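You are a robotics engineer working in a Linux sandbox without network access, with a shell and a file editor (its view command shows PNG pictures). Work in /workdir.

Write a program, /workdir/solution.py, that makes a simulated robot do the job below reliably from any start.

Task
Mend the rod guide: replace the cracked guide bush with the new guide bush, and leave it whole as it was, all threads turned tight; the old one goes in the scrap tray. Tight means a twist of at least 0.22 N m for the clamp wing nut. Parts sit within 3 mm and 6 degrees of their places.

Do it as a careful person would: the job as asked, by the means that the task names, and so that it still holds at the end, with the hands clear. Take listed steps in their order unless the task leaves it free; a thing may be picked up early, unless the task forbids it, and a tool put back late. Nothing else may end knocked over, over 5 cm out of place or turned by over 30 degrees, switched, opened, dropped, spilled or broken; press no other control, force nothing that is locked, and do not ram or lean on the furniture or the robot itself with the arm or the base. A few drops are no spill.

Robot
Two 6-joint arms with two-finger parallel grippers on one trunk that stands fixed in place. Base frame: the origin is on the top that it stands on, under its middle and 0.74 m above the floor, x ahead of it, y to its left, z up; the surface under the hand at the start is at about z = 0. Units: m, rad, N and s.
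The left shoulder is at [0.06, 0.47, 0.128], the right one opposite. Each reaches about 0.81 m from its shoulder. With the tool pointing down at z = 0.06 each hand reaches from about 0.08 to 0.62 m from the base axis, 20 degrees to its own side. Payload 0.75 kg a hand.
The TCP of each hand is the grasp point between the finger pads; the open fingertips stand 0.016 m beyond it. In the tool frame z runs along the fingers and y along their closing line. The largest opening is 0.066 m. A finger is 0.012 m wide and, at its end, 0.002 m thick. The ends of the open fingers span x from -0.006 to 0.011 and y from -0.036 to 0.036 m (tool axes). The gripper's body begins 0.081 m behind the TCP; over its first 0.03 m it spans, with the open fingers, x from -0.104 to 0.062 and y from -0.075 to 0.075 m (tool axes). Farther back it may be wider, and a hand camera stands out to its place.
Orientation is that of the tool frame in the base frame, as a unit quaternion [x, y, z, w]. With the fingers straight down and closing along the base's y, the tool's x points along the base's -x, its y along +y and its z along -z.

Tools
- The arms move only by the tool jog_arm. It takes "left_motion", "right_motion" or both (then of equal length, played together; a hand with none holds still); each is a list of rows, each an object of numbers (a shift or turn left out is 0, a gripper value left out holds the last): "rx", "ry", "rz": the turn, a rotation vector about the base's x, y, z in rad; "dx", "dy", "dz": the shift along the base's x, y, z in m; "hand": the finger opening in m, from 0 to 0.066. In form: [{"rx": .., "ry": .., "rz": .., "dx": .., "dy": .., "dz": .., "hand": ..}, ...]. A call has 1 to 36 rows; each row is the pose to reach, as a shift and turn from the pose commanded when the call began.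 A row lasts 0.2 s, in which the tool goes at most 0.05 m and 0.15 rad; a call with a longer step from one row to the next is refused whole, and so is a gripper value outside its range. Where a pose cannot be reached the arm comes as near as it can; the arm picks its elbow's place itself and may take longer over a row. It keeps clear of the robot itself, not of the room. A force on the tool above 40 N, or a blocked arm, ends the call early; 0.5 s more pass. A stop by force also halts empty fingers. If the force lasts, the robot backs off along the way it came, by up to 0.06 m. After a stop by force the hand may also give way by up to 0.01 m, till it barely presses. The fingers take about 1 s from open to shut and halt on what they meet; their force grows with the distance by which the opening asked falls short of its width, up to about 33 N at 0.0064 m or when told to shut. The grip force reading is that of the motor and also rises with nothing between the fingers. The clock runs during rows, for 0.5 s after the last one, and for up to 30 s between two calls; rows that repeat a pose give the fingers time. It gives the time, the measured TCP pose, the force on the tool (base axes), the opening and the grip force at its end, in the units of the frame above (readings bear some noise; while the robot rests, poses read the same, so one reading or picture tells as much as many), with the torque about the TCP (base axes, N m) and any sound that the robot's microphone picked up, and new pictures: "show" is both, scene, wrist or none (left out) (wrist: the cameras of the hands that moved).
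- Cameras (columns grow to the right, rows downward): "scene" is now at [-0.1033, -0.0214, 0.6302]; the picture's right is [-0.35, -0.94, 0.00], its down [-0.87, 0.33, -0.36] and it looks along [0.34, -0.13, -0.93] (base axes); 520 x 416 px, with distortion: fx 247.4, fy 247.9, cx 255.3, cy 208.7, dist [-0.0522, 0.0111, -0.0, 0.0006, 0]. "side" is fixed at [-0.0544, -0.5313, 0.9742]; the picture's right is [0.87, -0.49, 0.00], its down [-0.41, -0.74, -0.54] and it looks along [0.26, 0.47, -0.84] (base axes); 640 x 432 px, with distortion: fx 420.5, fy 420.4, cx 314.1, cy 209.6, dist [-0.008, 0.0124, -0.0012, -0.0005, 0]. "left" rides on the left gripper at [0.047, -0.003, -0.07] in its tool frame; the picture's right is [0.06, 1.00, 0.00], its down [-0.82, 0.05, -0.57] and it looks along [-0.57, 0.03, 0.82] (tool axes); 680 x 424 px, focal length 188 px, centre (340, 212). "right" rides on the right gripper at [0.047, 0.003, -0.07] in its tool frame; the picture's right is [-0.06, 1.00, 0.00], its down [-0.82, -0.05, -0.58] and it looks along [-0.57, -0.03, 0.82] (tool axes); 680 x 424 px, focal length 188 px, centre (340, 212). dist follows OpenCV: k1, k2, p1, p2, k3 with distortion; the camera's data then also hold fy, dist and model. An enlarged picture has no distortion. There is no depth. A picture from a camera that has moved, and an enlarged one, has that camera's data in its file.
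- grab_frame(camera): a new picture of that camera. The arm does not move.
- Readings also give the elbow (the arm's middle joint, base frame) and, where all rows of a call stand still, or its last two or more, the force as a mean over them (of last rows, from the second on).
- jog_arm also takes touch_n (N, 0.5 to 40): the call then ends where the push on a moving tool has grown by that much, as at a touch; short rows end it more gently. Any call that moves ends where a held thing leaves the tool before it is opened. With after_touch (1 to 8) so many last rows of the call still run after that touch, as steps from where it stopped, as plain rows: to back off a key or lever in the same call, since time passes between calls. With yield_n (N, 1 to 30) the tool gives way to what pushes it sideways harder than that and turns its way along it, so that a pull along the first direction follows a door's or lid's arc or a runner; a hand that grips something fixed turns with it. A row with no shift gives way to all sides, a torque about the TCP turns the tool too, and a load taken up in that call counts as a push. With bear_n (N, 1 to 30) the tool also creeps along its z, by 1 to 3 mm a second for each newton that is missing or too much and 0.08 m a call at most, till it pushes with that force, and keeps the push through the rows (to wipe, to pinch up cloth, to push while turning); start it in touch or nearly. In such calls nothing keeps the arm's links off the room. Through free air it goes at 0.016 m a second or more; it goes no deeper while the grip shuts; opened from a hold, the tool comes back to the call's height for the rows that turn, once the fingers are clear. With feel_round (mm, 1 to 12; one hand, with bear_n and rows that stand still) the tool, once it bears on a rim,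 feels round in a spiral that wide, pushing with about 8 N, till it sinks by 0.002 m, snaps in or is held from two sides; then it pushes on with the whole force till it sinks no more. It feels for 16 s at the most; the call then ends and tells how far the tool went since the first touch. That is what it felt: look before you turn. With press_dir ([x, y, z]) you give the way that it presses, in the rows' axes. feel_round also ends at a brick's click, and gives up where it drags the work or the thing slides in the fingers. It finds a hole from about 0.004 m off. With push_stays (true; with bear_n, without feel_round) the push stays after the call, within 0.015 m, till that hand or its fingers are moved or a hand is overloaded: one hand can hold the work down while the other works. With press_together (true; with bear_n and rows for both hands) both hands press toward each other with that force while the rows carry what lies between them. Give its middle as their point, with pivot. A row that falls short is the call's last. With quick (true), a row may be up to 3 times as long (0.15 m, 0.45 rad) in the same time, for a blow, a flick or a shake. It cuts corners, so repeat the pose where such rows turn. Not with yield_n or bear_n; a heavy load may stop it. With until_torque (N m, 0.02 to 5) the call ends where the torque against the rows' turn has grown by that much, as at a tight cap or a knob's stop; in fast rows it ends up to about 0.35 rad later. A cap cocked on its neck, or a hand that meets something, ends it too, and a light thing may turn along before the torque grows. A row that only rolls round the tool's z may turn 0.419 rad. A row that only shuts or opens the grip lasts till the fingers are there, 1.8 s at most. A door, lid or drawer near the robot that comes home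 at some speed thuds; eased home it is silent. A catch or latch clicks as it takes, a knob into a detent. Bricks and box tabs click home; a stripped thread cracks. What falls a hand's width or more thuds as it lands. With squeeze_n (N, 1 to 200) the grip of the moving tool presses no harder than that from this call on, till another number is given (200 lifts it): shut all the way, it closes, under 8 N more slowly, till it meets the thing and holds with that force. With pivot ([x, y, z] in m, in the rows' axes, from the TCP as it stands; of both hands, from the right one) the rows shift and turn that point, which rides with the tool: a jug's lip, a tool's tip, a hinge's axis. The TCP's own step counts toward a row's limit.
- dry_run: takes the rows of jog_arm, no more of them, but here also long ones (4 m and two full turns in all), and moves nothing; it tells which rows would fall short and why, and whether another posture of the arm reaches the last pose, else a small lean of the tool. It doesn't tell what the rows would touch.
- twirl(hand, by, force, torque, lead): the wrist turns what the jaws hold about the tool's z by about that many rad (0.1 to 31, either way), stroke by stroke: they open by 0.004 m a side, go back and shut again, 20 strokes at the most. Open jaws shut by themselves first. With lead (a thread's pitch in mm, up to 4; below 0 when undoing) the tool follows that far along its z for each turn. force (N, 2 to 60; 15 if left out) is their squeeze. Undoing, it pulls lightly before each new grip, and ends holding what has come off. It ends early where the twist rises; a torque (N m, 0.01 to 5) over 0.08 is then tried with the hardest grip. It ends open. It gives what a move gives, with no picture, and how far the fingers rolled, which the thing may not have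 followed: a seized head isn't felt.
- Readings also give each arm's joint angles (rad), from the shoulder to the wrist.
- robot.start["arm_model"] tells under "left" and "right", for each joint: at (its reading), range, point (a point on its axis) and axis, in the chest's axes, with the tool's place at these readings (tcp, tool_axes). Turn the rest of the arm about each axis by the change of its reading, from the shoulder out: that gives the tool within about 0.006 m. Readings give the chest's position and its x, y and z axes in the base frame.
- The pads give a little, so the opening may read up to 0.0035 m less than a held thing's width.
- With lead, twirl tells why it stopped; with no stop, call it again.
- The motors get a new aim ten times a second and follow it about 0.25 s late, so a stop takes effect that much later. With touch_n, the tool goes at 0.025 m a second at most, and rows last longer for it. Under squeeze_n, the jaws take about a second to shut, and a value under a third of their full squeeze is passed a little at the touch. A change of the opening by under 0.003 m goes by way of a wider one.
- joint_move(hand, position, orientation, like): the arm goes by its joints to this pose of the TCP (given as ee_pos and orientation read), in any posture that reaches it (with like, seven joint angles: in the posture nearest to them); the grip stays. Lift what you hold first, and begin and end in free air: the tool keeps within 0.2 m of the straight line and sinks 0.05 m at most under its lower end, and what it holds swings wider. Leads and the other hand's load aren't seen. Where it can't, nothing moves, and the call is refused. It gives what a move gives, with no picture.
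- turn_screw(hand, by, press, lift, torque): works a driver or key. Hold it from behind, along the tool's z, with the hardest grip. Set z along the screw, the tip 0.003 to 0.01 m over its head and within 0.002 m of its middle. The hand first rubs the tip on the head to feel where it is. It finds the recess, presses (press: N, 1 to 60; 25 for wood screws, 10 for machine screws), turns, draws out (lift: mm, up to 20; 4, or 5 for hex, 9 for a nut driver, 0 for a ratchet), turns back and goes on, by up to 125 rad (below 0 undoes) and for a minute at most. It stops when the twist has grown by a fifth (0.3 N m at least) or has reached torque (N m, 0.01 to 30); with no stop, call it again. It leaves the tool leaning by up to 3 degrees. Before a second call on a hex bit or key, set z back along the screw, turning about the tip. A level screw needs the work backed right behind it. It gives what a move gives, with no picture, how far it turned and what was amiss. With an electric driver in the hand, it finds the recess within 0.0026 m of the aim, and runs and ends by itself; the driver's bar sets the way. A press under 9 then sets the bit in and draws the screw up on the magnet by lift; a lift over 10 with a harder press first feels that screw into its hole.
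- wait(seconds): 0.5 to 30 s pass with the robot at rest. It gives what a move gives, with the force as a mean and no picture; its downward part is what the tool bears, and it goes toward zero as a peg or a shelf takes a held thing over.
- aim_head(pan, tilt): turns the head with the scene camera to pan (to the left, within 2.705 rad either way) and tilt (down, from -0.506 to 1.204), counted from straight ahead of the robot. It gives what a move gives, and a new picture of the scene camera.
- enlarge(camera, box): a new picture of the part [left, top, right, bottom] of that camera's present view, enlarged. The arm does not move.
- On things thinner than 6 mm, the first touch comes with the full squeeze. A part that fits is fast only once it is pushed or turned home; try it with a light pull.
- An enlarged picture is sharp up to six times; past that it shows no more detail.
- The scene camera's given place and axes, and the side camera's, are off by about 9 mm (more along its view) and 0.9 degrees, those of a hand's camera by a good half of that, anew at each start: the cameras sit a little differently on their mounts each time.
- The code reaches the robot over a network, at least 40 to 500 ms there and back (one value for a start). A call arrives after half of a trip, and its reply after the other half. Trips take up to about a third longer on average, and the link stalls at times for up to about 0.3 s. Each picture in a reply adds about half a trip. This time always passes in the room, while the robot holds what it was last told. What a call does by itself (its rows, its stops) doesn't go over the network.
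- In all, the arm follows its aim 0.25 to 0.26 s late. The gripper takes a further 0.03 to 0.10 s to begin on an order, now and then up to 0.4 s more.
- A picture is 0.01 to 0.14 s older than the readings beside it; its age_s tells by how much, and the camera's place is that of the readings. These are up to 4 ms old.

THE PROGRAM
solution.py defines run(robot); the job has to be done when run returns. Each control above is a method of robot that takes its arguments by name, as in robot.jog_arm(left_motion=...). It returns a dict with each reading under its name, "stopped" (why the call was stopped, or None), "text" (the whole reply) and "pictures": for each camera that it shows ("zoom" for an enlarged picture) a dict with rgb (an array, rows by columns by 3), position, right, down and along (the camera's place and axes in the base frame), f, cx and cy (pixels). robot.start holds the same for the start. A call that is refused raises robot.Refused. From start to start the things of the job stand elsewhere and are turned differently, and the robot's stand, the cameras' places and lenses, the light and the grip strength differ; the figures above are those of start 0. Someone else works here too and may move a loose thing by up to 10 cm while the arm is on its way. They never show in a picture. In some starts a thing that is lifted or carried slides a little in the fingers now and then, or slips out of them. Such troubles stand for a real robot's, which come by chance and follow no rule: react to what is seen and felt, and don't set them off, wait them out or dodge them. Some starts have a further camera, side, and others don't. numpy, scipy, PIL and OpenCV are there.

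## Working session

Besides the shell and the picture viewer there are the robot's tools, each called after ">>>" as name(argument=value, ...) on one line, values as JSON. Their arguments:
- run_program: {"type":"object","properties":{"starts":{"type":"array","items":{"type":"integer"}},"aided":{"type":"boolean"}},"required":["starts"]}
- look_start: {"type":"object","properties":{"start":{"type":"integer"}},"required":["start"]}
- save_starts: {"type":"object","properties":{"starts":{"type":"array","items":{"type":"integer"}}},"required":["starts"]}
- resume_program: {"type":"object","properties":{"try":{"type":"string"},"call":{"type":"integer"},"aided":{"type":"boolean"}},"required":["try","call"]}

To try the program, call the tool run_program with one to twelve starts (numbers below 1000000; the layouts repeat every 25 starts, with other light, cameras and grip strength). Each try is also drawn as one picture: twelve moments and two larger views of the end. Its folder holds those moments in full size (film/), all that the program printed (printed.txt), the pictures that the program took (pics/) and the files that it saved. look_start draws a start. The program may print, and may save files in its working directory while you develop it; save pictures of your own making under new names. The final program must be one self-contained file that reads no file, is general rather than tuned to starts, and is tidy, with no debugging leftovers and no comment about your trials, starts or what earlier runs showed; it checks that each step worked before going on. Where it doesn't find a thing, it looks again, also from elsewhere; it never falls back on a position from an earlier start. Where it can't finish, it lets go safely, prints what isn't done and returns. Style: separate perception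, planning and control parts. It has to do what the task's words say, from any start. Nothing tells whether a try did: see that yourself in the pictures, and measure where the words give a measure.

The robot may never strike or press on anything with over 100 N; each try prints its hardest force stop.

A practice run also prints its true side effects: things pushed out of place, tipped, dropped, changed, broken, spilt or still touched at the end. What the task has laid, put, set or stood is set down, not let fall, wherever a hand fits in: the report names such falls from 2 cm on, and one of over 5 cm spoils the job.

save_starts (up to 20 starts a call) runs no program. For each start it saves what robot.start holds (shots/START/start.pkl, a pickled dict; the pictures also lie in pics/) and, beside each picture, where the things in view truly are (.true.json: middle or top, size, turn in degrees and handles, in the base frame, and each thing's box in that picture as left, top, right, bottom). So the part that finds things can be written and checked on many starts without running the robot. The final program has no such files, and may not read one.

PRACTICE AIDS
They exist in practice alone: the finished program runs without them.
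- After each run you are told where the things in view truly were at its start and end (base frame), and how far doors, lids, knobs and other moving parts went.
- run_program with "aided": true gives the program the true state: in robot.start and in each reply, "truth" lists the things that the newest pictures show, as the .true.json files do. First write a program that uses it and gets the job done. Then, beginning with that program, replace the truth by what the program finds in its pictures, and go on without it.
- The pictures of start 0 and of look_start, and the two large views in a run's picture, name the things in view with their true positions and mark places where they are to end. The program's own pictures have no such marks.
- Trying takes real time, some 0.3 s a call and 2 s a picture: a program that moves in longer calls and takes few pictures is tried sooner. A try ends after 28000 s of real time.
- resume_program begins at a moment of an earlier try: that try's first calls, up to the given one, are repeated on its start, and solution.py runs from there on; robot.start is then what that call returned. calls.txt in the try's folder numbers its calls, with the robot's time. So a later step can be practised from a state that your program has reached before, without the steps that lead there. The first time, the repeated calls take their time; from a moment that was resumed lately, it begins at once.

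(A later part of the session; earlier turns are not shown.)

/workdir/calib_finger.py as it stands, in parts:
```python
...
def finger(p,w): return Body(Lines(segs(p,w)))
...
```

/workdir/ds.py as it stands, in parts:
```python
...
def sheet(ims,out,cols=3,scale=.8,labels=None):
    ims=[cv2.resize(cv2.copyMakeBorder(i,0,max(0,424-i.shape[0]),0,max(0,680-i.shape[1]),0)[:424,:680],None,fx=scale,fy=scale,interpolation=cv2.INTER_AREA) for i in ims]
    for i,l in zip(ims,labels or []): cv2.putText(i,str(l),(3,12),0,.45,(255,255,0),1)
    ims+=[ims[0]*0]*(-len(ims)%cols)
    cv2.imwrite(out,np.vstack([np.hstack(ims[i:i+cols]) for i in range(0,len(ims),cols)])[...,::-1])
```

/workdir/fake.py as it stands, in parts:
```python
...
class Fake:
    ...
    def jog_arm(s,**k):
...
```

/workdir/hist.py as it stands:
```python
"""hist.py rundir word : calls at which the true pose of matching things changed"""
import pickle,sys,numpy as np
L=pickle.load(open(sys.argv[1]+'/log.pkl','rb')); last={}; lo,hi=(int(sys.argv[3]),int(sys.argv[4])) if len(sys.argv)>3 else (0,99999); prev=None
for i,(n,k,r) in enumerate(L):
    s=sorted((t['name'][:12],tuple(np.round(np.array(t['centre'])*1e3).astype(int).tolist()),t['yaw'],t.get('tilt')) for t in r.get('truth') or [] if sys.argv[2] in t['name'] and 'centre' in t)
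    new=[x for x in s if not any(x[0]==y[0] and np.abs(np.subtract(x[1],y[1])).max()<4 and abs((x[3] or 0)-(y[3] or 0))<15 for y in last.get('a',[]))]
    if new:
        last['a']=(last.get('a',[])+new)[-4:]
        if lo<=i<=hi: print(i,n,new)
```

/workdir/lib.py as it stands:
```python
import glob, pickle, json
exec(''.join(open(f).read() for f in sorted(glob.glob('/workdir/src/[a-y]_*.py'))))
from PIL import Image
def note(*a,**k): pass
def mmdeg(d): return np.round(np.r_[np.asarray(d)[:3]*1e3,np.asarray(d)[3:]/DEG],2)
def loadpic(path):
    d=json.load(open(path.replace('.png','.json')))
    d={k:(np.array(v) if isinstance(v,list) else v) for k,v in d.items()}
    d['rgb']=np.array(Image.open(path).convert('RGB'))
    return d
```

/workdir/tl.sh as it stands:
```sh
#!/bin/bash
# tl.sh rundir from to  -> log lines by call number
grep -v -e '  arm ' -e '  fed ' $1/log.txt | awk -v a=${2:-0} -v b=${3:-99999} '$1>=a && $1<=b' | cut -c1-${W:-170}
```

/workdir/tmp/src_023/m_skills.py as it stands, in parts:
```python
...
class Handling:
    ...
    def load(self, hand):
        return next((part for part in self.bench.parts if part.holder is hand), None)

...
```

```bash
cd /workdir && W=190 ./tl.sh runs/023_start107 140 215 | grep -v search; python3 - <<'E'
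import pickle,numpy as np
L=pickle.load(open('/workdir/runs/023_start107/log.pkl','rb'))
for i in range(146,200):
    n,k,r=L[i]
    t=[(np.round(np.array(t['centre'])*1e3).astype(int).tolist(),t['yaw'],t['tilt']) for t in r.get('truth') or [] if 'nut' in t['name'] and 'tilt' in t and abs(t['centre'][2]-.071)>.001]
    if t: print(i,n,t,r.get('right_ee_pos'))
E
```

```text
140 go right [-0.01 -1.03 -1.25 -0.16 0.1 0.07]
141 go right [0.98 1.29 -2.09 0.13 -0.01 -0.04]
142 go right [1.95 1.45 0.48 0.21 -0.11 -0.11]
143 go right [0.99 0.47 1.17 0.04 -0.16 0.03]
144 go right [1.85 0.48 2.15 0.13 -0.14 -0.24]
144 feed 2.6 -0.0 ([-0.8, -4.0, 0.2], [0.13, 0.01, 0.03], 0.0555, 0.0)
145 sight 0.6 191 [-0.45 -0.51 0.41 -0.11 0.31 0.03]
146 measure wing nut 0.89 434 [0.36 -0.31 0.5 -2.57 0.46 0.42]
147 go right [1.41 1.62 -0.5 0.28 -0.27 -0.13]
148 trim [0.45 0.33 -0.25 -0.06 -0.02 -0.11]
149 seize wing nut False ([2.0, 9.6, -0.2], [-0.07, -0.01, -0.01], 0.0388, 32.9)
150 go right [0.13 1.31 -1.16 0.13 0.06 0.09]
151 go right [0.44 0.8 -1.76 -0.17 -0.04 -0.24]
151 feed 1.8 -0.0 ([1.8, 4.6, -1.5], [0.05, 0.02, -0.04], 0.0388, 33.3)
152 measure wing nut 0.83 347 [0.32 0.98 -0.43 -2.32 1.41 -4.56]
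152 held wing nut [-0.72 -0.36 -1.71 -2.2 1.5 -4.66] 38.8
154 go right [1.23 -2.16 -3.75 -0.68 0.41 -0.37]
154 sight 0.9 108 [-1.09 -0.83 1.13 0.07 0.19 -0.24]
155 measure wing nut 0.8 272 [0.44 -0.6 0.04 0.41 -0.24 0.08]
155 held wing nut [-0.33 -0.99 -1.65 -1.79 1.24 -4.59] 38.8
156 go right [-0.03 -1.07 -1.46 -0.32 0.02 -0.23]
157 go right [-1.76 0.26 0.51 0.17 0.21 -0.09]
158 go right [-0.69 4.46 4.04 0.68 -0.07 0.32]
159 go right [-0.6 0.4 0 -0.22 0.22 0.04]
160 go right [1.43 2.73 4.79 0.91 -0.32 0.02]
161 feed -13.4 -18.0 ([-2.1, 0.6, -2.4], [-0.04, -0.14, -0.03], 0.0388, 32.7)
163 go right [0.24 0.06 1.19 -0.18 -0.36 -0.03]
165 go right [-0.59 -0.4 -1.86 -0.47 0.43 -0.02]
165 sight 0.92 313 [-2.46 0.79 -0.28 0.04 0.24 0.18]
168 go right [0.3 0.54 1.04 0.11 -0.17 0.38]
168 sight 0.86 275 [-1.62 0.52 -1.41 0.05 0.11 0.02]
169 confirm wing nut 0.6 [0.45 0.47 0.34 0.41 0.49 0.21 0.45] [207.23 -230.38 9.62 -15.59 129.71 123.25]
169 grasps right 44 [2.19 2.46 2.61]
169 grasps left 6 [2.63 4.15 inf]
169 grasps right 44 [2.19 2.46 2.61]
170 go right [-2.02 -1.97 -0.65 -0.37 0.21 0.02]
170 sight 0.92 255 [0.68 -0.39 0.72 0.08 0.13 0.1]
171 measure wing nut 0.79 241 [0.35 -3.64 1.06 -6.79 -0.69 -1.09]
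172 go right [-0.4 1.09 1.49 0.43 -0.17 -0.01]
173 go right [-0.16 -1.68 -1.69 -0.35 0.25 0.08]
174 go right [0.06 -1.45 -1.58 -0.47 0.13 -0.06]
175 go right [-0.21 -1.17 -1.29 -0.36 0.03 -0.23]
176 go right [-0.96 -1.96 -1.46 -0.48 0.4 0.06]
177 go right [-0.73 -1.78 -0.89 -0.3 0.15 -0.13]
178 go right [-1.33 -0.92 2.58 -0.1 0.24 -0.17]
179 feed 2.8 -0.0 ([-0.4, -0.6, -0.1], [0.03, 0.03, 0.09], 0.0558, 0.2)
180 sight 0.8 181 [-0.53 0.04 1 0.56 0.34 0.06]
181 measure wing nut 0.68 294 [-0.25 2.37 0.33 4.96 -0.09 -0.29]
182 go right [1.96 0.19 0.62 -0.11 -0.21 -0.3]
183 trim [0.13 -0.31 0.29 -0.22 0.31 -0.59]
184 seize wing nut False ([0.2, 0.5, 0.1], [0.05, -0.02, 0.05], 0.0389, 33.1)
185 go right [0.9 0.84 0.56 0.21 -0.23 -0.02]
186 go right [-0.3 1.72 0.74 0.46 0.06 0.25]
186 feed -0.7 -0.0 ([0.6, 2.1, -0.3], [-0.06, 0.07, -0.07], 0.0389, 33.2)
187 measure wing nut 0.75 276 [0.14 -1.8 -0.69 -5.63 0.19 -0.43]
187 held wing nut [-0.31 -4.69 -0.06 -5.97 0.43 -0.95] 38.9
189 go right [1.91 -0.62 -1.96 -0.11 0.12 -0.53]
189 sight 0.95 137 [0.34 -0.62 0.08 -0.1 -0.05 -0.31]
190 measure wing nut 0.75 283 [-0.16 -0.43 0.53 3.89 0.07 1]
190 held wing nut [-0.47 -5.06 0.52 -2.08 0.52 0.03] 38.9
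191 go right [0.63 -0.12 -0.8 -0.23 -0.15 -0.01]
192 go right [0.72 -0.23 -0.13 -0.25 -0.35 0.05]
193 go right [0.5 0.73 1.43 0.13 -0.45 0.25]
194 go right [1.36 2.79 4.54 0.81 -0.34 -0.24]
195 go right [0.2 0.29 1.07 -0.17 -0.31 0.21]
196 go right [1.16 2.13 4.17 0.66 -0.57 -0.18]
196 feed -14.0 -18.0 ([-0.7, 1.0, 2.4], [0.13, 0.09, -0.01], 0.0389, 33.0)
198 go right [-0.36 -0.61 0.77 -0.17 -0.3 -0.02]
200 go right [0.21 -0.3 -1.56 -0.24 0.37 0.14]
200 sight 0.93 282 [-1.55 0.71 -1.2 -0.04 0.13 0.05]
212 go right [-0.02 0.11 2.16 0.22 -0.2 -0.07]
212 sight 0.84 267 [-2.11 1.43 -0.92 0.29 0.25 0.06]
213 confirm wing nut 0.5 [0.47 0.47 0.46 0.43 0.43 0.42 0.47] [202.17 -229.11 8.37 -21.26 116.92 113.42]
213 grasps right 50 [3.47 3.49 inf]
213 grasps left 0 [inf inf inf]
213 grasps right 50 [3.47 3.49 inf]
214 go right [-1.45 -0.29 -0.99 -0.23 0.24 0.34]
214 sight 0.8 140 [-0.72 0.58 -0.35 0.71 -0.16 0.06]
215 measure wing nut 0.78 295 [0.41 -0.74 -0.14 -2.19 0.61 4.24]
146 enlarge [([143, 40, 9], 88.0, 90)] None
147 jog_arm [([143, 40, 9], 88.0, 90)] [0.1563, 0.0398, 0.0232]
148 jog_arm [([143, 40, 9], 88.0, 90)] [0.1554, 0.0386, 0.0234]
149 jog_arm [([143, 40, 9], 90.0, 90)] [0.1558, 0.0391, 0.0234]
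150 jog_arm [([143, 42, 13], 90.0, 90)] [0.1559, 0.0405, 0.0276]
151 jog_arm [([143, 41, 18], 90.0, 90)] [0.1562, 0.0399, 0.0325]
152 enlarge [([143, 41, 18], 90.0, 90)] None
153 jog_arm [([186, -160, 111], 162.0, 55)] [0.1957, -0.1554, 0.1328]
154 jog_arm [([205, -231, 25], -180.0, 36)] [0.2143, -0.229, 0.0486]
155 enlarge [([205, -231, 25], -180.0, 36)] None
156 jog_arm [([204, -230, 18], -179.0, 35)] [0.2137, -0.2283, 0.0413]
157 jog_arm [([202, -229, 15], -179.0, 38)] [0.2127, -0.2272, 0.0377]
158 jog_arm [([203, -226, 14], -177.0, 52)] [0.214, -0.2232, 0.0357]
159 jog_arm [([204, -231, 9], -175.0, 89)] [0.2143, -0.227, 0.0257]
160 jog_arm [([206, -229, 9], -174.0, 92)] [0.2168, -0.225, 0.0251]
161 jog_arm [([206, -229, 9], -174.0, 92)] [0.2167, -0.225, 0.0252]
162 jog_arm [([205, -229, 9], -174.0, 90)] [0.2149, -0.2247, 0.0255]
163 jog_arm [([205, -229, 9], -174.0, 90)] [0.2163, -0.2488, 0.0524]
164 jog_arm [([205, -229, 9], -174.0, 90)] [0.1959, -0.2358, 0.115]
165 jog_arm [([205, -229, 9], -174.0, 90)] [0.1934, -0.2341, 0.1153]
166 enlarge [([205, -229, 9], -174.0, 90)] None
167 enlarge [([205, -229, 9], -174.0, 90)] None
168 jog_arm [([205, -229, 9], -174.0, 90)] [0.1652, -0.2883, 0.1185]
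169 enlarge [([205, -229, 9], -174.0, 90)] None
170 jog_arm [([205, -229, 9], -174.0, 90)] [0.1934, -0.2222, 0.053]
171 enlarge [([205, -229, 9], -174.0, 90)] None
172 jog_arm [([205, -229, 9], -174.0, 90)] [0.1963, -0.2237, 0.0495]
173 jog_arm [([205, -229, 9], -174.0, 90)] [0.1975, -0.2262, 0.0414]
174 jog_arm [([205, -229, 9], -174.0, 90)] [0.1985, -0.2255, 0.0364]
175 jog_arm [([205, -229, 9], -174.0, 90)] [0.1993, -0.2248, 0.0319]
176 jog_arm [([205, -229, 9], -174.0, 90)] [0.1995, -0.2252, 0.0268]
177 jog_arm [([205, -229, 9], -174.0, 90)] [0.2004, -0.2248, 0.0222]
178 jog_arm [([205, -229, 9], -174.0, 90)] [0.2007, -0.2235, 0.021]
179 jog_arm [([205, -229, 9], -174.0, 90)] [0.2007, -0.2235, 0.0211]
180 grab_frame [([205, -229, 9], -174.0, 90)] None
181 enlarge [([205, -229, 9], -174.0, 90)] None
182 jog_arm [([205, -229, 9], -174.0, 90)] [0.2025, -0.2222, 0.0214]
183 jog_arm [([205, -229, 9], -174.0, 90)] [0.2008, -0.2224, 0.0211]
184 jog_arm [([205, -230, 9], -174.0, 90)] [0.2003, -0.2227, 0.0211]
185 jog_arm [([206, -229, 15], -174.0, 90)] [0.2012, -0.2217, 0.0274]
186 jog_arm [([205, -228, 21], -174.0, 90)] [0.1999, -0.2208, 0.033]
187 enlarge [([205, -228, 21], -174.0, 90)] None
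188 jog_arm [([203, -228, 55], -179.0, 50)] [0.2088, -0.2259, 0.078]
189 jog_arm [([206, -227, 28], 180.0, 50)] [0.2129, -0.2254, 0.0499]
190 enlarge [([206, -227, 28], 180.0, 50)] None
191 jog_arm [([204, -228, 22], 180.0, 46)] [0.2125, -0.2276, 0.0444]
192 jog_arm [([204, -228, 17], 180.0, 46)] [0.2129, -0.2277, 0.04]
193 jog_arm [([204, -228, 14], -180.0, 48)] [0.2131, -0.2272, 0.0363]
194 jog_arm [([205, -226, 14], 179.0, 56)] [0.2146, -0.2252, 0.0345]
195 jog_arm [([204, -229, 9], 180.0, 87)] [0.2137, -0.2274, 0.026]
196 jog_arm [([204, -227, 9], 179.0, 98)] [0.2148, -0.2262, 0.0238]
197 jog_arm [([201, -229, 9], 179.0, 90)] [0.2181, -0.2279, 0.0238]
198 jog_arm [([201, -229, 9], 179.0, 90)] [0.2147, -0.2518, 0.0509]
199 jog_arm [([201, -229, 9], 179.0, 90)] [0.2008, -0.2355, 0.1168]
```

```bash
cd /workdir && python3 - <<'E'
import pickle,numpy as np
np.set_printoptions(precision=2,suppress=True,linewidth=200)
for run,rng in ((105,range(215,226)),(111,range(147,155)),(104,None),(103,None),(109,None)):
    L=pickle.load(open(f'/workdir/runs/023_start{run}/log.pkl','rb'))
    if rng is None:
        i=[i for i,(n,k,r) in enumerate(L) if i and 'out of reach' in r['text']]; print(run,i); rng=range(i[0]-1,i[0]+2) if i else []
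    for i in rng:
        n,k,r=L[i]
        if n!='jog_arm': continue
        s='right' if 'right_motion' in k else 'left'
        print(run,i,s,len(k[s+'_motion']),np.array(r[s+'_joint angles']),r[s+'_ee_pos'],[t[:330] for t in r['text'].split('\n') if 'reach' in t])
print(L[0][2]['arm_model']['right']['range'])
E
```

```text
105 216 right 36 [ 0.7  -0.45  0.    2.69  0.94  0.33 -1.24] [0.2431, -0.2466, 0.0907] []
105 217 right 21 [ 0.7  -0.23  0.    2.78  2.    0.31 -2.34] [0.2408, -0.2442, 0.0406] []
105 219 right 36 [ 0.87 -0.21  0.    2.8   3.    0.23  0.12] [0.2425, -0.2419, 0.0348] ['right hand out of reach, approached as far as the arm can: row 32 (row 32: joint 4 at its end (1 is at the shoulder); short by 0.002 m and 0.052 rad)']
105 220 left 2 [ 0.78 -0.48  0.    2.11 -0.05  1.49 -0.01] [0.2208, 0.3242, 0.2038] []
105 221 right 2 [ 0.87 -0.21  0.    2.8   3.    0.23  0.12] [0.2428, -0.2416, 0.0352] []
105 222 right 36 [ 0.87 -0.54  0.    2.79  3.08 -0.15  0.12] [0.2334, -0.2669, 0.0823] []
105 223 right 36 [ 0.83 -0.66  0.    2.47  3.06 -0.93 -1.35] [0.2272, -0.3081, 0.1462] []
105 224 right 24 [ 0.73 -0.47  0.    2.12  3.05 -1.52 -3.07] [0.2288, -0.3433, 0.2008] []
105 225 left 2 [ 0.78 -0.48  0.    2.11 -0.05  1.49 -0.  ] [0.2208, 0.3238, 0.2042] []
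111 147 right 6 [1.41 0.1  0.   2.17 0.13 0.93 0.24] [0.09, -0.1612, 0.0299] []
111 149 right 32 [ 1.69 -0.39  0.    2.61 -0.93  0.06  0.94] [0.0298, -0.1369, 0.1193] ["right hand out of reach, approached as far as the arm can: row 21 (row 21: the arm can't take that pose from this posture; short by 0.006 m and 0.0 rad)"]
111 150 left 2 [ 0.79 -0.53  0.    2.15 -0.    1.53  0.  ] [0.2006, 0.3297, 0.2042] []
111 151 right 2 [ 1.69 -0.39  0.    2.61 -0.96  0.05  0.96] [0.0296, -0.137, 0.1192] []
111 152 right 32 [ 0.9  -0.63  0.    2.22 -0.06  1.5   0.11] [0.1818, -0.3344, 0.2007] []
111 153 right 11 [ 1.24 -0.16  0.    1.89 -0.07  1.34  0.1 ] [0.1758, -0.1685, 0.1893] []
111 154 right 29 [ 1.67 -0.4   0.    2.62 -0.46  0.04  0.45] [0.0318, -0.138, 0.1228] ["right hand out of reach, approached as far as the arm can: row 18 (row 18: the arm can't take that pose from this posture; short by 0.006 m and 0.0 rad)"]
104 [233, 284, 290, 296, 302]
104 232 right 6 [1.5  0.86 0.   0.9  0.15 1.81 1.65] [0.0663, 0.0097, 0.0409] []
104 233 right 6 [1.5  0.86 0.   0.9  0.15 1.81 1.65] [0.0663, 0.0088, 0.0417] ["right hand out of reach, approached as far as the arm can: row 3 (row 3: the arm would meet the robot's body; short by 0.003 m and 0.0 rad)"]
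104 234 left 2 [ 0.8  -0.44  0.    2.09 -0.08  1.58 -0.06] [0.217, 0.3322, 0.2029] []
103 [950, 956, 961, 967, 972, 978, 984]
103 950 right 36 [ 0.26 -0.1   0.    2.67  1.02  1.7   1.55] [0.1044, -0.284, 0.1457] ["right hand out of reach, approached as far as the arm can: row 33 (row 33: the arm would meet the robot's body; short by 0.008 m and 0.14 rad)"]
103 951 left 2 [ 0.81 -0.61  0.    2.2   0.07  1.54  0.03] [0.1737, 0.3312, 0.2038] []
109 [829]
109 829 right 36 [ 0.95  0.04  0.    2.5  -3.07  0.16  1.  ] [0.2814, -0.1621, 0.0328] ['right hand out of reach, approached as far as the arm can: row 18 (row 18: joint 4 at its end (1 is at the shoulder); short by 0.002 m and 0.052 rad)']
109 830 left 2 [ 0.79 -0.53  0.    2.14 -0.    1.55  0.02] [0.198, 0.3314, 0.2048] []
[[-3.05433, 3.05433], [-1.81514, 1.22173], [0.0, 0.0], [0.03491, 3.10669], [-3.05433, 3.05433], [-1.8326, 2.19911], [-3.05433, 3.05433]]
```

```bash
cd /workdir && for k in 100 101 102 103 104 106 108 110; do echo "== $k"; grep -e TROUBLE -e DROP -e '=====' runs/023_start$k/log.txt | grep -v purpose| cut -c1-110 | awk '{k=$3$4$5$6$7$8$9; if(k!=p) print; p=k}' | head -24; done
```

```text
== 100
0 ===== 0 find the things 0.0
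18 ===== 1 take the first wing nut off 36.7
62 DROP wing nut 0.6 [-9 -89 112]
398 TROUBLE the right arm was stopped (stopped in row 1 (right hand): the force on the tool passed its limit a
404 TROUBLE the wing nut is not where it was
572 ===== 2 take the second wing nut off 1489.1
622 DROP wing nut 0.65 [32 -64 112]
686 TROUBLE the fingers do not get down to the wing nut
812 TROUBLE the right arm was stopped (out of reach)
865 DROP wing nut 0.34 [139 -90 113]
896 ===== 3 take the clamp off 2275.4
916 DROP clamp 0.01 [-38 -3 107]
1160 TROUBLE the clamp does not come to lie so that it can be taken
1460 ===== 4 draw the rod back 3611.7
1475 ===== 5 put the cracked bush in the tray 3640.4
1490 DROP cracked bush 0.36 [32 -74 113]
1548 ===== 6 fit the new bush 3808.6
1565 DROP new bush 0.86 [-63 18 123]
1595 TROUBLE the right arm was stopped (stopped in row 6 (right hand): the force on the tool passed its limit 
== 101
0 ===== 0 find the things 0.0
18 ===== 1 take the first wing nut off 36.8
68 DROP wing nut 0.15 [-38 -19 111]
145 ===== 2 take the second wing nut off 421.0
191 DROP wing nut 0.07 [-35 50 110]
276 TROUBLE the fingers do not get down to the wing nut
361 TROUBLE the wing nut is not where it was
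466 TROUBLE the wing nut is not to be found
656 TROUBLE the right arm was stopped (stopped in row 33 (right hand): the force on the tool passed its limit 
== 102
0 ===== 0 find the things 0.0
18 ===== 1 take the first wing nut off 36.2
64 DROP wing nut 0.46 [-44 -77 112]
206 TROUBLE the wing nut is not to be found
242 TROUBLE the wing nut is out of the right arm's reach
== 103
0 ===== 0 find the things 0.0
18 ===== 1 take the first wing nut off 35.2
67 DROP wing nut 0.16 [-44 -53 111]
228 TROUBLE the fingers do not get down to the wing nut
301 ===== 2 take the second wing nut off 806.9
352 DROP wing nut 0.74 [63 -78 110]
390 TROUBLE the wing nut was not gripped
454 TROUBLE the fingers do not get down to the wing nut
505 DROP wing nut 0.16 [144 35 114]
660 ===== 3 take the clamp off 1666.6
679 DROP clamp 0.9 [96 106 106]
884 ===== 4 draw the rod back 2167.6
897 ===== 5 put the cracked bush in the tray 2189.9
911 DROP cracked bush 0.69 [192 -78 116]
950 TROUBLE the right arm was stopped (out of reach)
== 104
0 ===== 0 find the things 0.0
18 ===== 1 take the first wing nut off 35.1
66 DROP wing nut 0.14 [-30 -53 112]
180 TROUBLE the wing nut is not to be found
233 TROUBLE the right arm was stopped (out of reach)
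239 TROUBLE the wing nut is not where it was
284 TROUBLE the left arm was stopped (out of reach)
== 106
0 ===== 0 find the things 0.0
18 ===== 1 take the first wing nut off 32.9
65 DROP wing nut 0.77 [79 83 111]
132 TROUBLE the wing nut was not gripped
272 TROUBLE the wing nut is not to be found
== 108
0 ===== 0 find the things 0.0
18 ===== 1 take the first wing nut off 35.5
68 DROP wing nut 0.41 [-42 -73 113]
191 ===== 2 take the second wing nut off 492.4
236 DROP wing nut 0.05 [-37 39 109]
313 TROUBLE the fingers do not get down to the wing nut
== 110
0 ===== 0 find the things 0.0
18 ===== 1 take the first wing nut off 33.8
66 DROP wing nut 0.25 [-33 -4 112]
186 TROUBLE the fingers do not get down to the wing nut
```

```bash
cd /workdir && cat > tmp/v1.py <<'E'
import sys,glob,cv2,numpy as np
from ds import sheet
ims=[];L=[]
for a in sys.argv[2:]:
    run,call=a.split(':'); fs=sorted(glob.glob(f'runs/{run.replace("_","_start")}/f*.jpg'),key=lambda f:(int(f.split('/f')[-1].split('_')[0]),int(f.split('_')[-1][:-4])))
    f=[f for f in fs if int(f.split('/f')[-1].split('_')[0])<=int(call)][-1]; ims.append(cv2.imread(f)[...,::-1].copy()); L.append(run+' '+f.split('/')[-1])
c=int(sys.argv[1]); sheet(ims,'tmp/m.png',c,min(1,2.2/c),L)
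E
for k in 102 104 108 110; do echo == $k; grep -e confirm -e grasps -e TROUBLE -e 'feed' runs/023_start$k/log.txt | awk '$1>64' | cut -c1-150 | head -${N:-16} | cat; done 2>&1 | grep -v "grasps left" | head -70
```

```text
== 102
83 confirm wing nut 0.52 [0.33 0.31 0.29 0.25 0.24 0.4 0.22] [124.69 55.65 4.57 58.12 101.73 104.79]
83 grasps right 50 [3.41 3.47 5.87]
83 grasps right 50 [3.41 3.47 5.87]
85 grasps right 50 [3.39 3.46 5.06]
94 feed -2.6 -0.0 ([-0.7, 0.6, -1.4], [-0.05, 0.05, -0.06], 0.0281, 0.2)
101 feed 2.2 -0.0 ([0.8, 1.1, -1.3], [0.0, 0.08, 0.04], 0.0119, 33.7)
109 feed 1.7 -7.9 ([1.1, 4.1, 0.5], [-0.1, 0.06, 0.02], 0.0119, 32.8)
125 confirm wing nut 0.44 [0.07 0.02 0.03 0 0.02 0.02 0.01] [205.56 106.02 12.36 -83.67 25.72 -105.54]
127 confirm wing nut 0.37 [0.03 0.03 0 0.04 0.03 0.04 0] [215.45 49.45 7.88 80.27 -27.57 135.27]
156 confirm wing nut 0.47 [0.12 0.06 0.01 0.12 0.1 0.02 0.16] [112.63 262.15 19.05 -25.55 -93.86 31.16]
195 confirm wing nut 0.45 [0.03 0.02 0.01 0.02 0 0.02 0] [214.72 115.84 19.43 -110.19 -29.54 100.63]
206 TROUBLE the wing nut is not to be found
224 confirm wing nut 0.52 [0.14 0.14 0.08 0.07 0.07 0.14 0.02] [238.87 34.94 21.92 105.15 -132.1 53.93]
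242 confirm wing nut 0.62 [0.4 0.52 0.51 0.52 0.39 0.51 0.31] [241.13 35.28 23.87 106.15 -131.39 57.2]
242 grasps right 0 [inf inf inf]
== 104
66 TROUBLE dropped on purpose
85 confirm wing nut 0.43 [0 0 0 0 0 0 0.06] [113.3 -9.55 -6.38 2.92 -26.86 -59.39]
112 confirm wing nut 0.47 [0.18 0.21 0.16 0.2 0.15 0.14 0.18] [51.16 7.52 9.92 -118.77 14.25 -3.68]
114 confirm wing nut 0.46 [0.05 0 0.05 0 0 0.13 0.07] [104.12 -1.05 32.31 -110.47 -13.23 -102.16]
142 confirm wing nut 0.52 [0.11 0.07 0.04 0.18 0.01 0.02 0.04] [379.23 -22.38 24.72 74.66 -1.45 -61.86]
144 confirm wing nut 0.42 [0.27 0.23 0.21 0.32 0.29 0.28 0.34] [52.89 6.15 12.27 16.52 150.9 88.25]
146 confirm wing nut 0.37 [0.03 0.09 0.09 0.03 0.04 0.06 0.04] [189.72 131.78 12.22 -6.75 -108.43 -1.48]
160 confirm wing nut 0.4 [0 0 0 0.03 0 0.08 0] [278.17 -92.58 3.04 -73.4 -14.4 27.31]
162 confirm wing nut 0.38 [0.1 0.04 0.1 0.1 0.12 0.12 0.06] [203.78 -63.07 54.75 -66.58 39.87 101.37]
176 confirm wing nut 0.53 [0.08 0.06 0.03 0.12 0.04 0.06 0.05] [338.83 -178.59 7.77 -69.92 35.57 21.36]
178 confirm wing nut 0.5 [0.03 0.02 0.05 0.08 0.02 0.02 0.17] [209.38 -130.44 21.81 -17.27 -76.21 -79.07]
180 confirm wing nut 0.39 [0.11 0.11 0.04 0.08 0.1 0.06 0.06] [202.43 -27.57 22.51 -1.53 56.38 59.63]
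180 TROUBLE the wing nut is not to be found
223 confirm wing nut 0.55 [0.1 0.07 0.06 0.09 0.11 0.09 0.01] [121.84 -25.2 71.58 -107.18 -18.75 -108.65]
225 confirm wing nut 0.51 [0.03 0.03 0.07 0.03 0.04 0.04 0.07] [104.12 -8.39 24.92 -97.01 -0.54 -96.03]
227 confirm wing nut 0.43 [0.41 0.33 0.37 0.32 0.31 0.19 0.28] [51.22 7.38 11.88 21.87 151.74 90.3]
== 108
68 TROUBLE dropped on purpose
87 confirm wing nut 0.44 [0.28 0.46 0.19 0.2 0.25 0.45 0.27] [135.62 -71.9 16.38 121.5 -26.07 -18.87]
87 grasps right 44 [2.43 2.69 2.94]
87 grasps right 44 [2.43 2.69 2.94]
96 feed 1.5 -0.0 ([-0.7, -5.2, -1.1], [0.09, 0.0, 0.06], 0.0558, 0.0)
108 feed 2.1 -0.0 ([-0.5, 5.9, -1.6], [-0.1, -0.01, -0.07], 0.039, 33.2)
119 feed -12.0 -18.0 ([-1.9, 3.5, -1.4], [-0.08, -0.15, -0.06], 0.039, 33.2)
136 confirm wing nut 0.49 [0.43 0.42 0.41 0.31 0.42 0.28 0.44] [121.29 -103.22 4.29 45.76 91.85 88.52]
136 grasps right 45 [1.83 2.2 2.25]
136 grasps right 45 [1.83 2.2 2.25]
138 grasps right 45 [1.81 2.2 2.24]
147 feed 1.1 -0.0 ([-0.9, -3.1, 2.9], [-0.01, 0.15, 0.1], 0.0547, 0.0)
154 feed -1.3 -0.0 ([-0.4, -0.4, -0.5], [-0.09, -0.07, -0.02], 0.0387, 32.7)
163 feed -1.0 -8.5 ([-1.1, 6.3, -2.3], [-0.07, -0.03, -0.03], 0.0387, 33.1)
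== 110
66 TROUBLE dropped on purpose
119 confirm wing nut 0.63 [0.25 0.21 0.26 0.31 0.21 0.25 0.26] [205.8 -24.86 18.55 24.92 -2.17 -5.19]
133 confirm wing nut 0.38 [0 0.07 0 0.07 0 0.02 0.12] [172.36 6.77 26.74 99.41 -98.25 62.08]
146 confirm wing nut 0.43 [0 0 0 0 0 0 0] [297.36 53.18 -4.96 72.39 -84.73 -61.62]
160 confirm wing nut 0.41 [0.05 0.01 0.05 0.04 0.04 0.04 0] [439.03 -161.24 31.64 -8.93 77.82 -18.8]
174 confirm wing nut 0.48 [0 0 0 0 0 0 0] [304.63 -2.53 62.78 -13.1 -5.23 -83.68]
176 confirm wing nut 0.46 [0.07 0.1 0.11 0.03 0.1 0.11 0.1] [231.26 -93.01 73.32 -38.03 -61.28 -92.68]
178 confirm wing nut 0.43 [0.32 0.24 0.64 0.64 0.3 0.37 0.27] [205.46 -24.56 23.83 9.9 -49.47 161.66]
178 grasps right 0 [4.51 4.58 5.56]
178 grasps right 0 [4.51 4.58 5.56]
186 feed 9.6 5.4 ([1.9, 2.6, -0.3], [-0.08, -0.14, -0.22], 0.0323, 0.0)
186 TROUBLE the fingers do not get down to the wing nut
204 confirm wing nut 0.45 [0 0.06 0 0 0 0 0.12] [184 -18.77 38.4 -62.4 94.55 91.78]
206 confirm wing nut 0.37 [0.11 0.08 0.08 0.13 0.05 0.06 0] [177.36 -30.32 11.59 -40.94 -55.51 -81.21]
224 confirm wing nut 0.61 [0.15 0.05 0.66 0.13 0.26 0.19 0.17] [206.22 -23.05 24.35 12.76 -48.45 161.79]
```

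```bash
cd /workdir && python3 tmp/v1.py 4 023_102:83 023_102:224 023_102:242 023_104:112 023_104:144 023_104:227 023_108:305 023_108:338 023_110:119 023_110:178 023_110:179 023_101:660; python3 hist.py runs/023_start102 nut 60 130;  python3 hist.py runs/023_start108 nut 230 320; python3 hist.py runs/023_start110 nut 60 320
```

```text
60 jog_arm [('clamp wing n', (214, -2, 97), 164.0, 1), ('clamp wing n', (277, -57, 71), -132.0, 0)]
62 jog_arm [('clamp wing n', (191, 28, 112), 133.0, 17)]
63 jog_arm [('clamp wing n', (154, 63, 9), -48.0, 90)]
101 jog_arm [('clamp wing n', (152, 64, 18), -49.0, 92)]
103 jog_arm [('clamp wing n', (162, 59, 20), -90.0, 89)]
104 enlarge [('clamp wing n', (277, -57, 71), -132.0, 0)]
105 jog_arm [('clamp wing n', (164, 58, 14), -90.0, 89)]
106 jog_arm [('clamp wing n', (163, 58, 9), -91.0, 89)]
108 jog_arm [('clamp wing n', (165, 62, 9), -91.0, 89)]
110 jog_arm [('clamp wing n', (172, 62, 9), -91.0, 89)]
111 jog_arm [('clamp wing n', (171, 52, 41), -91.0, 89), ('clamp wing n', (277, -57, 71), -132.0, 0)]
112 jog_arm [('clamp wing n', (192, 36, 109), -98.0, 90)]
124 jog_arm [('clamp wing n', (248, 45, 107), -56.0, 90)]
126 jog_arm [('clamp wing n', (271, 38, 104), -58.0, 89)]
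128 jog_arm [('clamp wing n', (239, -353, 196), -130.0, 89)]
129 aim_head [('clamp wing n', (277, -57, 71), -132.0, 0)]
230 jog_arm [('clamp wing n', (122, -90, 12), 91.0, 0), ('clamp wing n', (256, 5, 91), 158.0, 1)]
231 jog_arm [('clamp wing n', (255, 6, 95), 158.0, 1)]
232 jog_arm [('clamp wing n', (257, 7, 101), 158.0, 1)]
234 jog_arm [('clamp wing n', (254, 0, 110), 158.0, 7)]
235 jog_arm [('clamp wing n', (122, -90, 12), 91.0, 0), ('clamp wing n', (328, -18, 12), -168.0, 180)]
60 jog_arm [('clamp wing n', (173, -11, 88), 168.0, 0)]
62 jog_arm [('clamp wing n', (173, -10, 96), 168.0, 0)]
63 enlarge [('clamp wing n', (257, -4, 71), -84.0, 0)]
64 jog_arm [('clamp wing n', (211, -16, 113), 137.0, 8)]
65 jog_arm [('clamp wing n', (189, -36, 33), 171.0, 35)]
```

View /workdir/tmp/m.png

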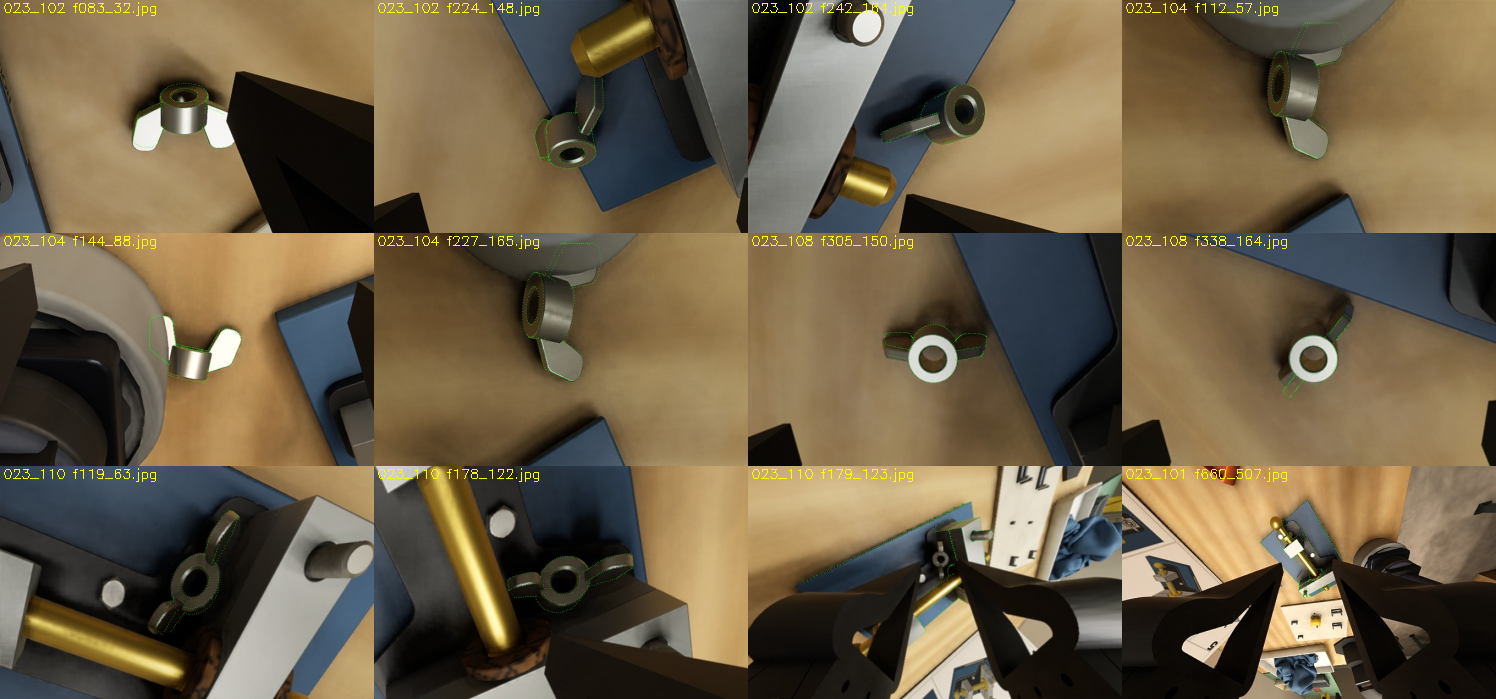

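```bash
cd /workdir
cat > solution.py <<'E'
import numpy as np
def run(robot):
    def tell(w,r):
        t=[(np.round(np.array(t['centre'])*1e3).astype(int).tolist(),t['yaw'],t['tilt']) for t in r.get('truth') or [] if 'nut' in t['name'] and 'tilt' in t and abs(t['centre'][2]-.071)>.0015]
        print(w,t,r['right_width'],r['right_gripper_force'],r['right_ee_pos'],r['stopped'])
    tell('lift',robot.jog_arm(right_motion=[{'dz':z} for z in (.01,.02,.03,.03)],show='wrist'))
    for sq in (10,5,3,2,1):
        tell(sq,robot.jog_arm(right_motion=[{'hand':0.0}]*8,squeeze_n=sq,show='wrist'))
    tell('bob',robot.jog_arm(right_motion=[{'dz':z} for z in (.03,0,.03,0,.03,0,0)],show='wrist'))
    tell('quick',robot.jog_arm(right_motion=[{'dz':z} for z in (.08,.08,0,0,.08,.08,0,0,0)],quick=True,show='wrist'))
    tell('tight',robot.jog_arm(right_motion=[{'hand':0.0}]*5,squeeze_n=200,show='wrist'))
E
```

```text
(no output)
```

>>> resume_program(try="023_start107", call=149, aided=true)

```text
start 107: the program ran to its end; ended at 396 s after 9 calls; force stops 0; side effects: guide nut0 is still touched; picture: runs/024_start107/film.png
truly, at the start (base frame, m): rod guide middle [0.262, -0.039, 0.038], turned -88.0 degrees; new guide bush middle [0.15, -0.028, 0.017], turned -28.0 degrees; shift rod middle [0.262, -0.055, 0.042], turned -88.0 degrees; bush clamp middle [0.261, 0.001, 0.051], turned -88.0 degrees; clamp wing nut middle [0.219, 0.0, 0.071], turned -88.0 degrees; clamp wing nut middle [0.303, 0.003, 0.071], turned -88.0 degrees; cracked guide bush middle [0.261, 0.001, 0.042], turned -88.0 degrees; scrap tray top [0.065, -0.215, 0.004], turned -123.0 degrees; rod guide leaflet middle [0.479, -0.132, 0.133], turned -89.0 degrees; first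 cream parts board middle [0.181, 0.23, 0.013], turned -77.0 degrees; scrap tray middle [0.065, -0.215, 0.015], turned -123.0 degrees; folded work t-shirt middle [0.387, -0.594, 0.029], turned -89.0 degrees; folded work t-shirt middle [0.404, -0.589, 0.009], turned -91.0 degrees
truly, at the end (base frame, m): rod guide middle [0.262, -0.039, 0.038], turned -88.0 degrees; new guide bush middle [0.149, -0.017, 0.017], turned -27.0 degrees; shift rod middle [0.262, -0.055, 0.042], turned -88.0 degrees; bush clamp middle [0.261, 0.001, 0.051], turned -88.0 degrees; clamp wing nut middle [0.143, 0.044, 0.045], turned 89.0 degrees; clamp wing nut middle [0.303, 0.003, 0.071], turned -88.0 degrees; cracked guide bush middle [0.261, 0.001, 0.042], turned -88.0 degrees; scrap tray top [0.065, -0.215, 0.004], turned -123.0 degrees; first cream parts board middle [0.181, 0.23, 0.013], turned -77.0 degrees; scrap tray middle [0.065, -0.215, 0.015], turned -123.0 degrees; blue work t-shirt middle [0.404, 0.557, 0.048], its own corners (two of the hem, then the upper outer ends) [[0.42, 0.581, 0.071], [0.314, 0.531, 0.005], [0.39, 0.574, 0.005], [0.468, 0.439, 0.005]], the middle of its top edge [0.419, 0.511, 0.01], 13% lying open; wash basket middle [0.398, 0.55, 0.02], turned -90.0 degrees; rod guide leaflet middle [0.479, -0.132, 0.133], turned -89.0 degrees
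lift [([141, 37, 29], 90.0, 90)] 0.039 32.7 [0.1546, 0.0361, 0.0432] None
10 [([142, 39, 33], 90.0, 90)] 0.0393 11.2 [0.1552, 0.0377, 0.0478] None
5 [([142, 40, 34], 90.0, 90)] 0.0395 7.3 [0.1553, 0.038, 0.0485] None
3 [([142, 40, 35], 90.0, 90)] 0.0399 4.6 [0.1553, 0.0382, 0.049] None
2 [([142, 40, 35], 90.0, 90)] 0.0399 4.2 [0.1554, 0.0384, 0.0497] None
1 [([142, 39, 36], 90.0, 90)] 0.0399 3.6 [0.155, 0.0376, 0.0505] None
bob [([143, 44, 44], 89.0, 90)] 0.0399 3.5 [0.1567, 0.0423, 0.058] None
quick [([143, 44, 47], 89.0, 89)] 0.0399 3.7 [0.1562, 0.0424, 0.062] None
tight [([143, 44, 45], 89.0, 89)] 0.039 29.7 [0.1562, 0.0421, 0.0592] None
```

```bash
cd /workdir && cat > tmp/h2.py <<'E'
import pickle,sys,numpy as np
run,word,lo,hi=sys.argv[1],sys.argv[2],int(sys.argv[3]),int(sys.argv[4])
L=pickle.load(open(f'runs/{run}/log.pkl','rb')); ev={}
for l in open(f'runs/{run}/log.txt'):
    w=l.split()
    if w[0].isdigit() and w[1] in('seize','TROUBLE','DROP') or 'grasps right' in l and 'inf inf inf' not in l: ev[int(w[0])]=' '.join(w[1:4] if w[1]!='TROUBLE' else w[1:12])
last=None
for i in range(lo,min(hi,len(L))):
    n,k,r=L[i]
    t=[(np.round(np.array(t['centre'])*1e3).astype(int).tolist(),t['tilt']) for t in r.get('truth') or [] if word in t['name'] and 'tilt' in t and abs(t['centre'][2]-.071)>.001]
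    if i in ev or (t and (last is None or len(t)==len(last) and max(abs(a[1]-b[1]) for a,b in zip(t,last))>9)): print(i,t,ev.get(i,''))
    last=t or last
E
python3 tmp/h2.py 023_start103 'bush clamp' 675 885;  python3 tmp/h2.py 023_start100 'bush clamp' 914 1170
```

```text
675 [([245, 12, 92], 0)] 
677 [([315, -147, 109], 17)] 
678 [([334, -191, 9], 180)] 
679 [([334, -191, 9], 180)] TROUBLE dropped on purpose
688 [([334, -191, 9], 180)] grasps right 12
700 [([334, -191, 9], 180)] seize clamp False
704 [([293, -203, 28], 136)] 
712 [([296, -196, 14], 147)] 
713 [([296, -197, 9], 180)] 
717 [([296, -197, 9], 180)] grasps right 12
729 [([296, -197, 9], 180)] seize clamp False
733 [([289, -202, 53], 136)] 
741 [([293, -194, 9], 180)] 
746 [([293, -194, 9], 180)] grasps right 12
757 [([293, -194, 9], 180)] seize clamp False
761 [([288, -202, 63], 135)] 
769 [([291, -194, 9], 180)] 
774 [([291, -194, 9], 180)] grasps right 12
787 [([292, -193, 9], 180)] seize clamp False
791 [([289, -201, 53], 135)] 
799 [([293, -194, 9], 180)] 
804 [([293, -194, 9], 180)] grasps right 12
816 [([293, -194, 9], 180)] seize clamp False
820 [([288, -202, 62], 135)] 
828 [([291, -195, 14], 144)] 
829 [([292, -212, 12], 90)] 
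833 [([292, -212, 12], 90)] grasps right 10
847 [([292, -211, 12], 88)] seize clamp False
851 [([289, -202, 52], 45)] 
860 [([293, -207, 9], 0)] 
864 [([293, -207, 9], 0)] grasps right 1
871 [([293, -206, 9], 0)] seize clamp True
884 [([326, -165, 9], 0)] grasps right 0
914 [([175, -5, 106], 4)] 
915 [([142, -70, 23], 165)] 
916 [([142, -70, 23], 165)] TROUBLE dropped on purpose
930 [([142, -70, 23], 165)] grasps right 12
943 [([143, -71, 23], 164)] seize clamp False
947 [([279, -254, 107], 136)] 
955 [([284, -246, 9], 180)] 
960 [([284, -246, 9], 180)] grasps right 12
971 [([284, -246, 9], 180)] seize clamp False
975 [([281, -256, 62], 135)] 
983 [([285, -248, 9], 180)] 
988 [([285, -248, 9], 180)] grasps right 12
999 [([285, -248, 9], 180)] seize clamp False
1003 [([281, -255, 53], 135)] 
1011 [([283, -248, 9], 180)] 
1016 [([283, -248, 9], 180)] grasps right 12
1030 [([283, -248, 9], 180)] seize clamp False
1034 [([282, -256, 54], 135)] 
1047 [] grasps right 12
1059 [([283, -246, 9], 180)] seize clamp False
1063 [([281, -257, 53], 135)] 
1071 [([283, -246, 9], 180)] 
1076 [([283, -246, 9], 180)] grasps right 12
1088 [([283, -246, 9], 180)] seize clamp False
1092 [([282, -256, 53], 136)] 
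1100 [([283, -247, 9], 180)] 
1105 [([283, -247, 9], 180)] grasps right 12
1118 [([283, -247, 9], 180)] seize clamp False
1122 [([282, -257, 54], 136)] 
1130 [([282, -246, 9], 180)] 
1135 [([282, -246, 9], 180)] grasps right 12
1147 [([282, -245, 9], 180)] seize clamp False
1151 [([280, -255, 64], 135)] 
1159 [([283, -248, 9], 180)] 
1160 [([283, -248, 9], 180)] TROUBLE the clamp does not come to lie so that it
1168 [([283, -248, 9], 180)] grasps right 12
```

```bash
cd /workdir && python3 tmp/h2.py 023_start103 'cracked' 905 960;  python3 tmp/h2.py 023_start100 'new guide' 1560 1610; python3 - <<'E'
import pickle,numpy as np
np.set_printoptions(precision=2,suppress=True,linewidth=200)
for run in (100,101,103):
    L=pickle.load(open(f'/workdir/runs/023_start{run}/log.pkl','rb'))
    for i,(n,k,r) in enumerate(L):
        if i and r['stopped']: print(run,i,len(k.get('right_motion',[])),np.array(r['right_joint angles']),r['right_ee_pos'],r['right_contact_force'],r['stopped'][:20])
import glob
Q=np.array([r['right_joint angles'] for f in glob.glob('/workdir/runs/022_*/log.pkl') if '75' not in f for n,k,r in pickle.load(open(f,'rb')) if 'right_joint angles' in r])
print(np.percentile(Q,[0,1,50,99,100],axis=0))
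E
python3 tmp/h2.py 023_start106 nut 60 175
```

```text
905 [([244, 10, 49], 1)] 
910 [([73, -129, 18], 90)] 
911 [([73, -129, 18], 90)] TROUBLE dropped on purpose
930 [([73, -129, 18], 90)] grasps right 23
946 [([72, -129, 18], 90)] seize cracked bush
950 [([69, -271, 116], 151)] TROUBLE the right arm was stopped (out of reach)
953 [([180, -319, 182], 81)] 
956 [([86, -274, 119], 151)] TROUBLE the right arm was stopped (out of reach)
959 [([180, -317, 181], 81)] 
1560 [([216, 152, 33], 0)] 
1563 [([178, 27, 122], 20)] 
1564 [([133, 106, 18], 90)] 
1565 [([133, 106, 18], 90)] TROUBLE dropped on purpose
1575 [([133, 106, 18], 90)] grasps right 23
1590 [([132, 105, 18], 90)] seize new bush
1594 [([233, -214, 85], 16)] 
1595 [([234, -215, 61], 16)] TROUBLE the right arm was stopped (stopped in row 6 (right
1598 [([210, -294, 159], 101)] 
1599 [([199, -334, 183], 79)] 
1601 [([222, -189, 128], 52)] 
1602 [([235, -210, 62], 16)] TROUBLE the right arm was stopped (stopped in row 18 (right
1605 [([209, -291, 160], 101)] 
1606 [([201, -334, 184], 79)] 
1608 [([222, -188, 128], 52)] 
1609 [([234, -209, 62], 16)] TROUBLE the right arm was stopped (stopped in row 19 (right
100 398 2 [0.96 0.35 0.   2.03 0.64 1.22 0.47] [0.142, -0.1553, 0.0188] [-0.1, 0.5, -1.6] stopped in row 1 (ri
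100 1595 10 [0.27 0.33 0.   2.81 2.   1.48 1.51] [0.2409, -0.2328, 0.0746] [0.7, -1.9, -0.6] stopped in row 6 (ri
100 1602 23 [0.3  0.33 0.   2.8  2.03 1.48 1.51] [0.2413, -0.2277, 0.0752] [-0.2, -1.3, -2.0] stopped in row 18 (r
100 1609 23 [0.3  0.33 0.   2.81 2.04 1.48 1.51] [0.2407, -0.2271, 0.075] [0.0, -1.6, -2.4] stopped in row 19 (r
100 1616 23 [0.32 0.32 0.   2.8  2.04 1.45 1.52] [0.2399, -0.2253, 0.073] [0.7, 0.2, -4.4] stopped in row 18 (r
100 1623 23 [0.3  0.33 0.   2.8  2.03 1.48 1.52] [0.2412, -0.2269, 0.0749] [-0.5, -1.0, -2.3] stopped in row 19 (r
100 1630 23 [0.31 0.31 0.   2.8  2.05 1.45 1.52] [0.2424, -0.2263, 0.0728] [-0.1, -0.8, -3.6] stopped in row 18 (r
100 1637 23 [0.3  0.31 0.   2.8  2.04 1.45 1.52] [0.2427, -0.2273, 0.0731] [-0.8, -2.6, -1.6] stopped in row 18 (r
100 1643 19 [0.3  0.32 0.   2.8  2.04 1.47 1.51] [0.2432, -0.2279, 0.0741] [0.3, -3.6, 2.5] stopped in row 14 (r
101 656 35 [1.12 0.36 0.   1.7  0.52 0.82 2.03] [0.2064, 0.0004, 0.07] [-2.2, -5.1, -1.2] stopped in row 33 (r
101 661 36 [1.12 0.36 0.   1.7  0.52 0.82 2.04] [0.2071, 0.0011, 0.0703] [-1.7, -4.8, -1.0] stopped in row 34 (r
101 666 25 [ 1.13  0.37  0.    1.67  0.5   0.84 -1.07] [0.2038, 0.0075, 0.0739] [-1.9, -4.5, -0.9] stopped in row 23 (r
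103 990 17 [0.12 0.33 0.   2.68 1.83 1.47 1.55] [0.2797, -0.2504, 0.0824] [0.7, 0.3, -3.4] stopped in row 13 (r
[[-0.01 -0.57  0.    0.81 -0.19  0.72 -2.54]
 [ 0.59 -0.56  0.    0.98 -0.09  0.79 -2.49]
 [ 1.2   0.46  0.    1.41 -0.02  1.31 -0.03]
 [ 1.59  0.72  0.    2.52  0.07  1.61  1.59]
 [ 1.61  0.84  0.    2.68  0.17  1.98  2.4 ]]
60 [([183, 28, 96], 1)] 
64 [([294, -171, 9], 90)] 
65 [([294, -171, 9], 90)] TROUBLE dropped on purpose
111 [([294, -171, 9], 90)] grasps right 46
132 [([295, -160, 9], 89)] TROUBLE the wing nut was not gripped
149 [([295, -160, 9], 90)] grasps right 50
151 [([295, -160, 9], 90)] grasps right 50
153 [([295, -160, 9], 90)] grasps right 50
172 [([296, -157, 9], 89)] seize wing nut
```

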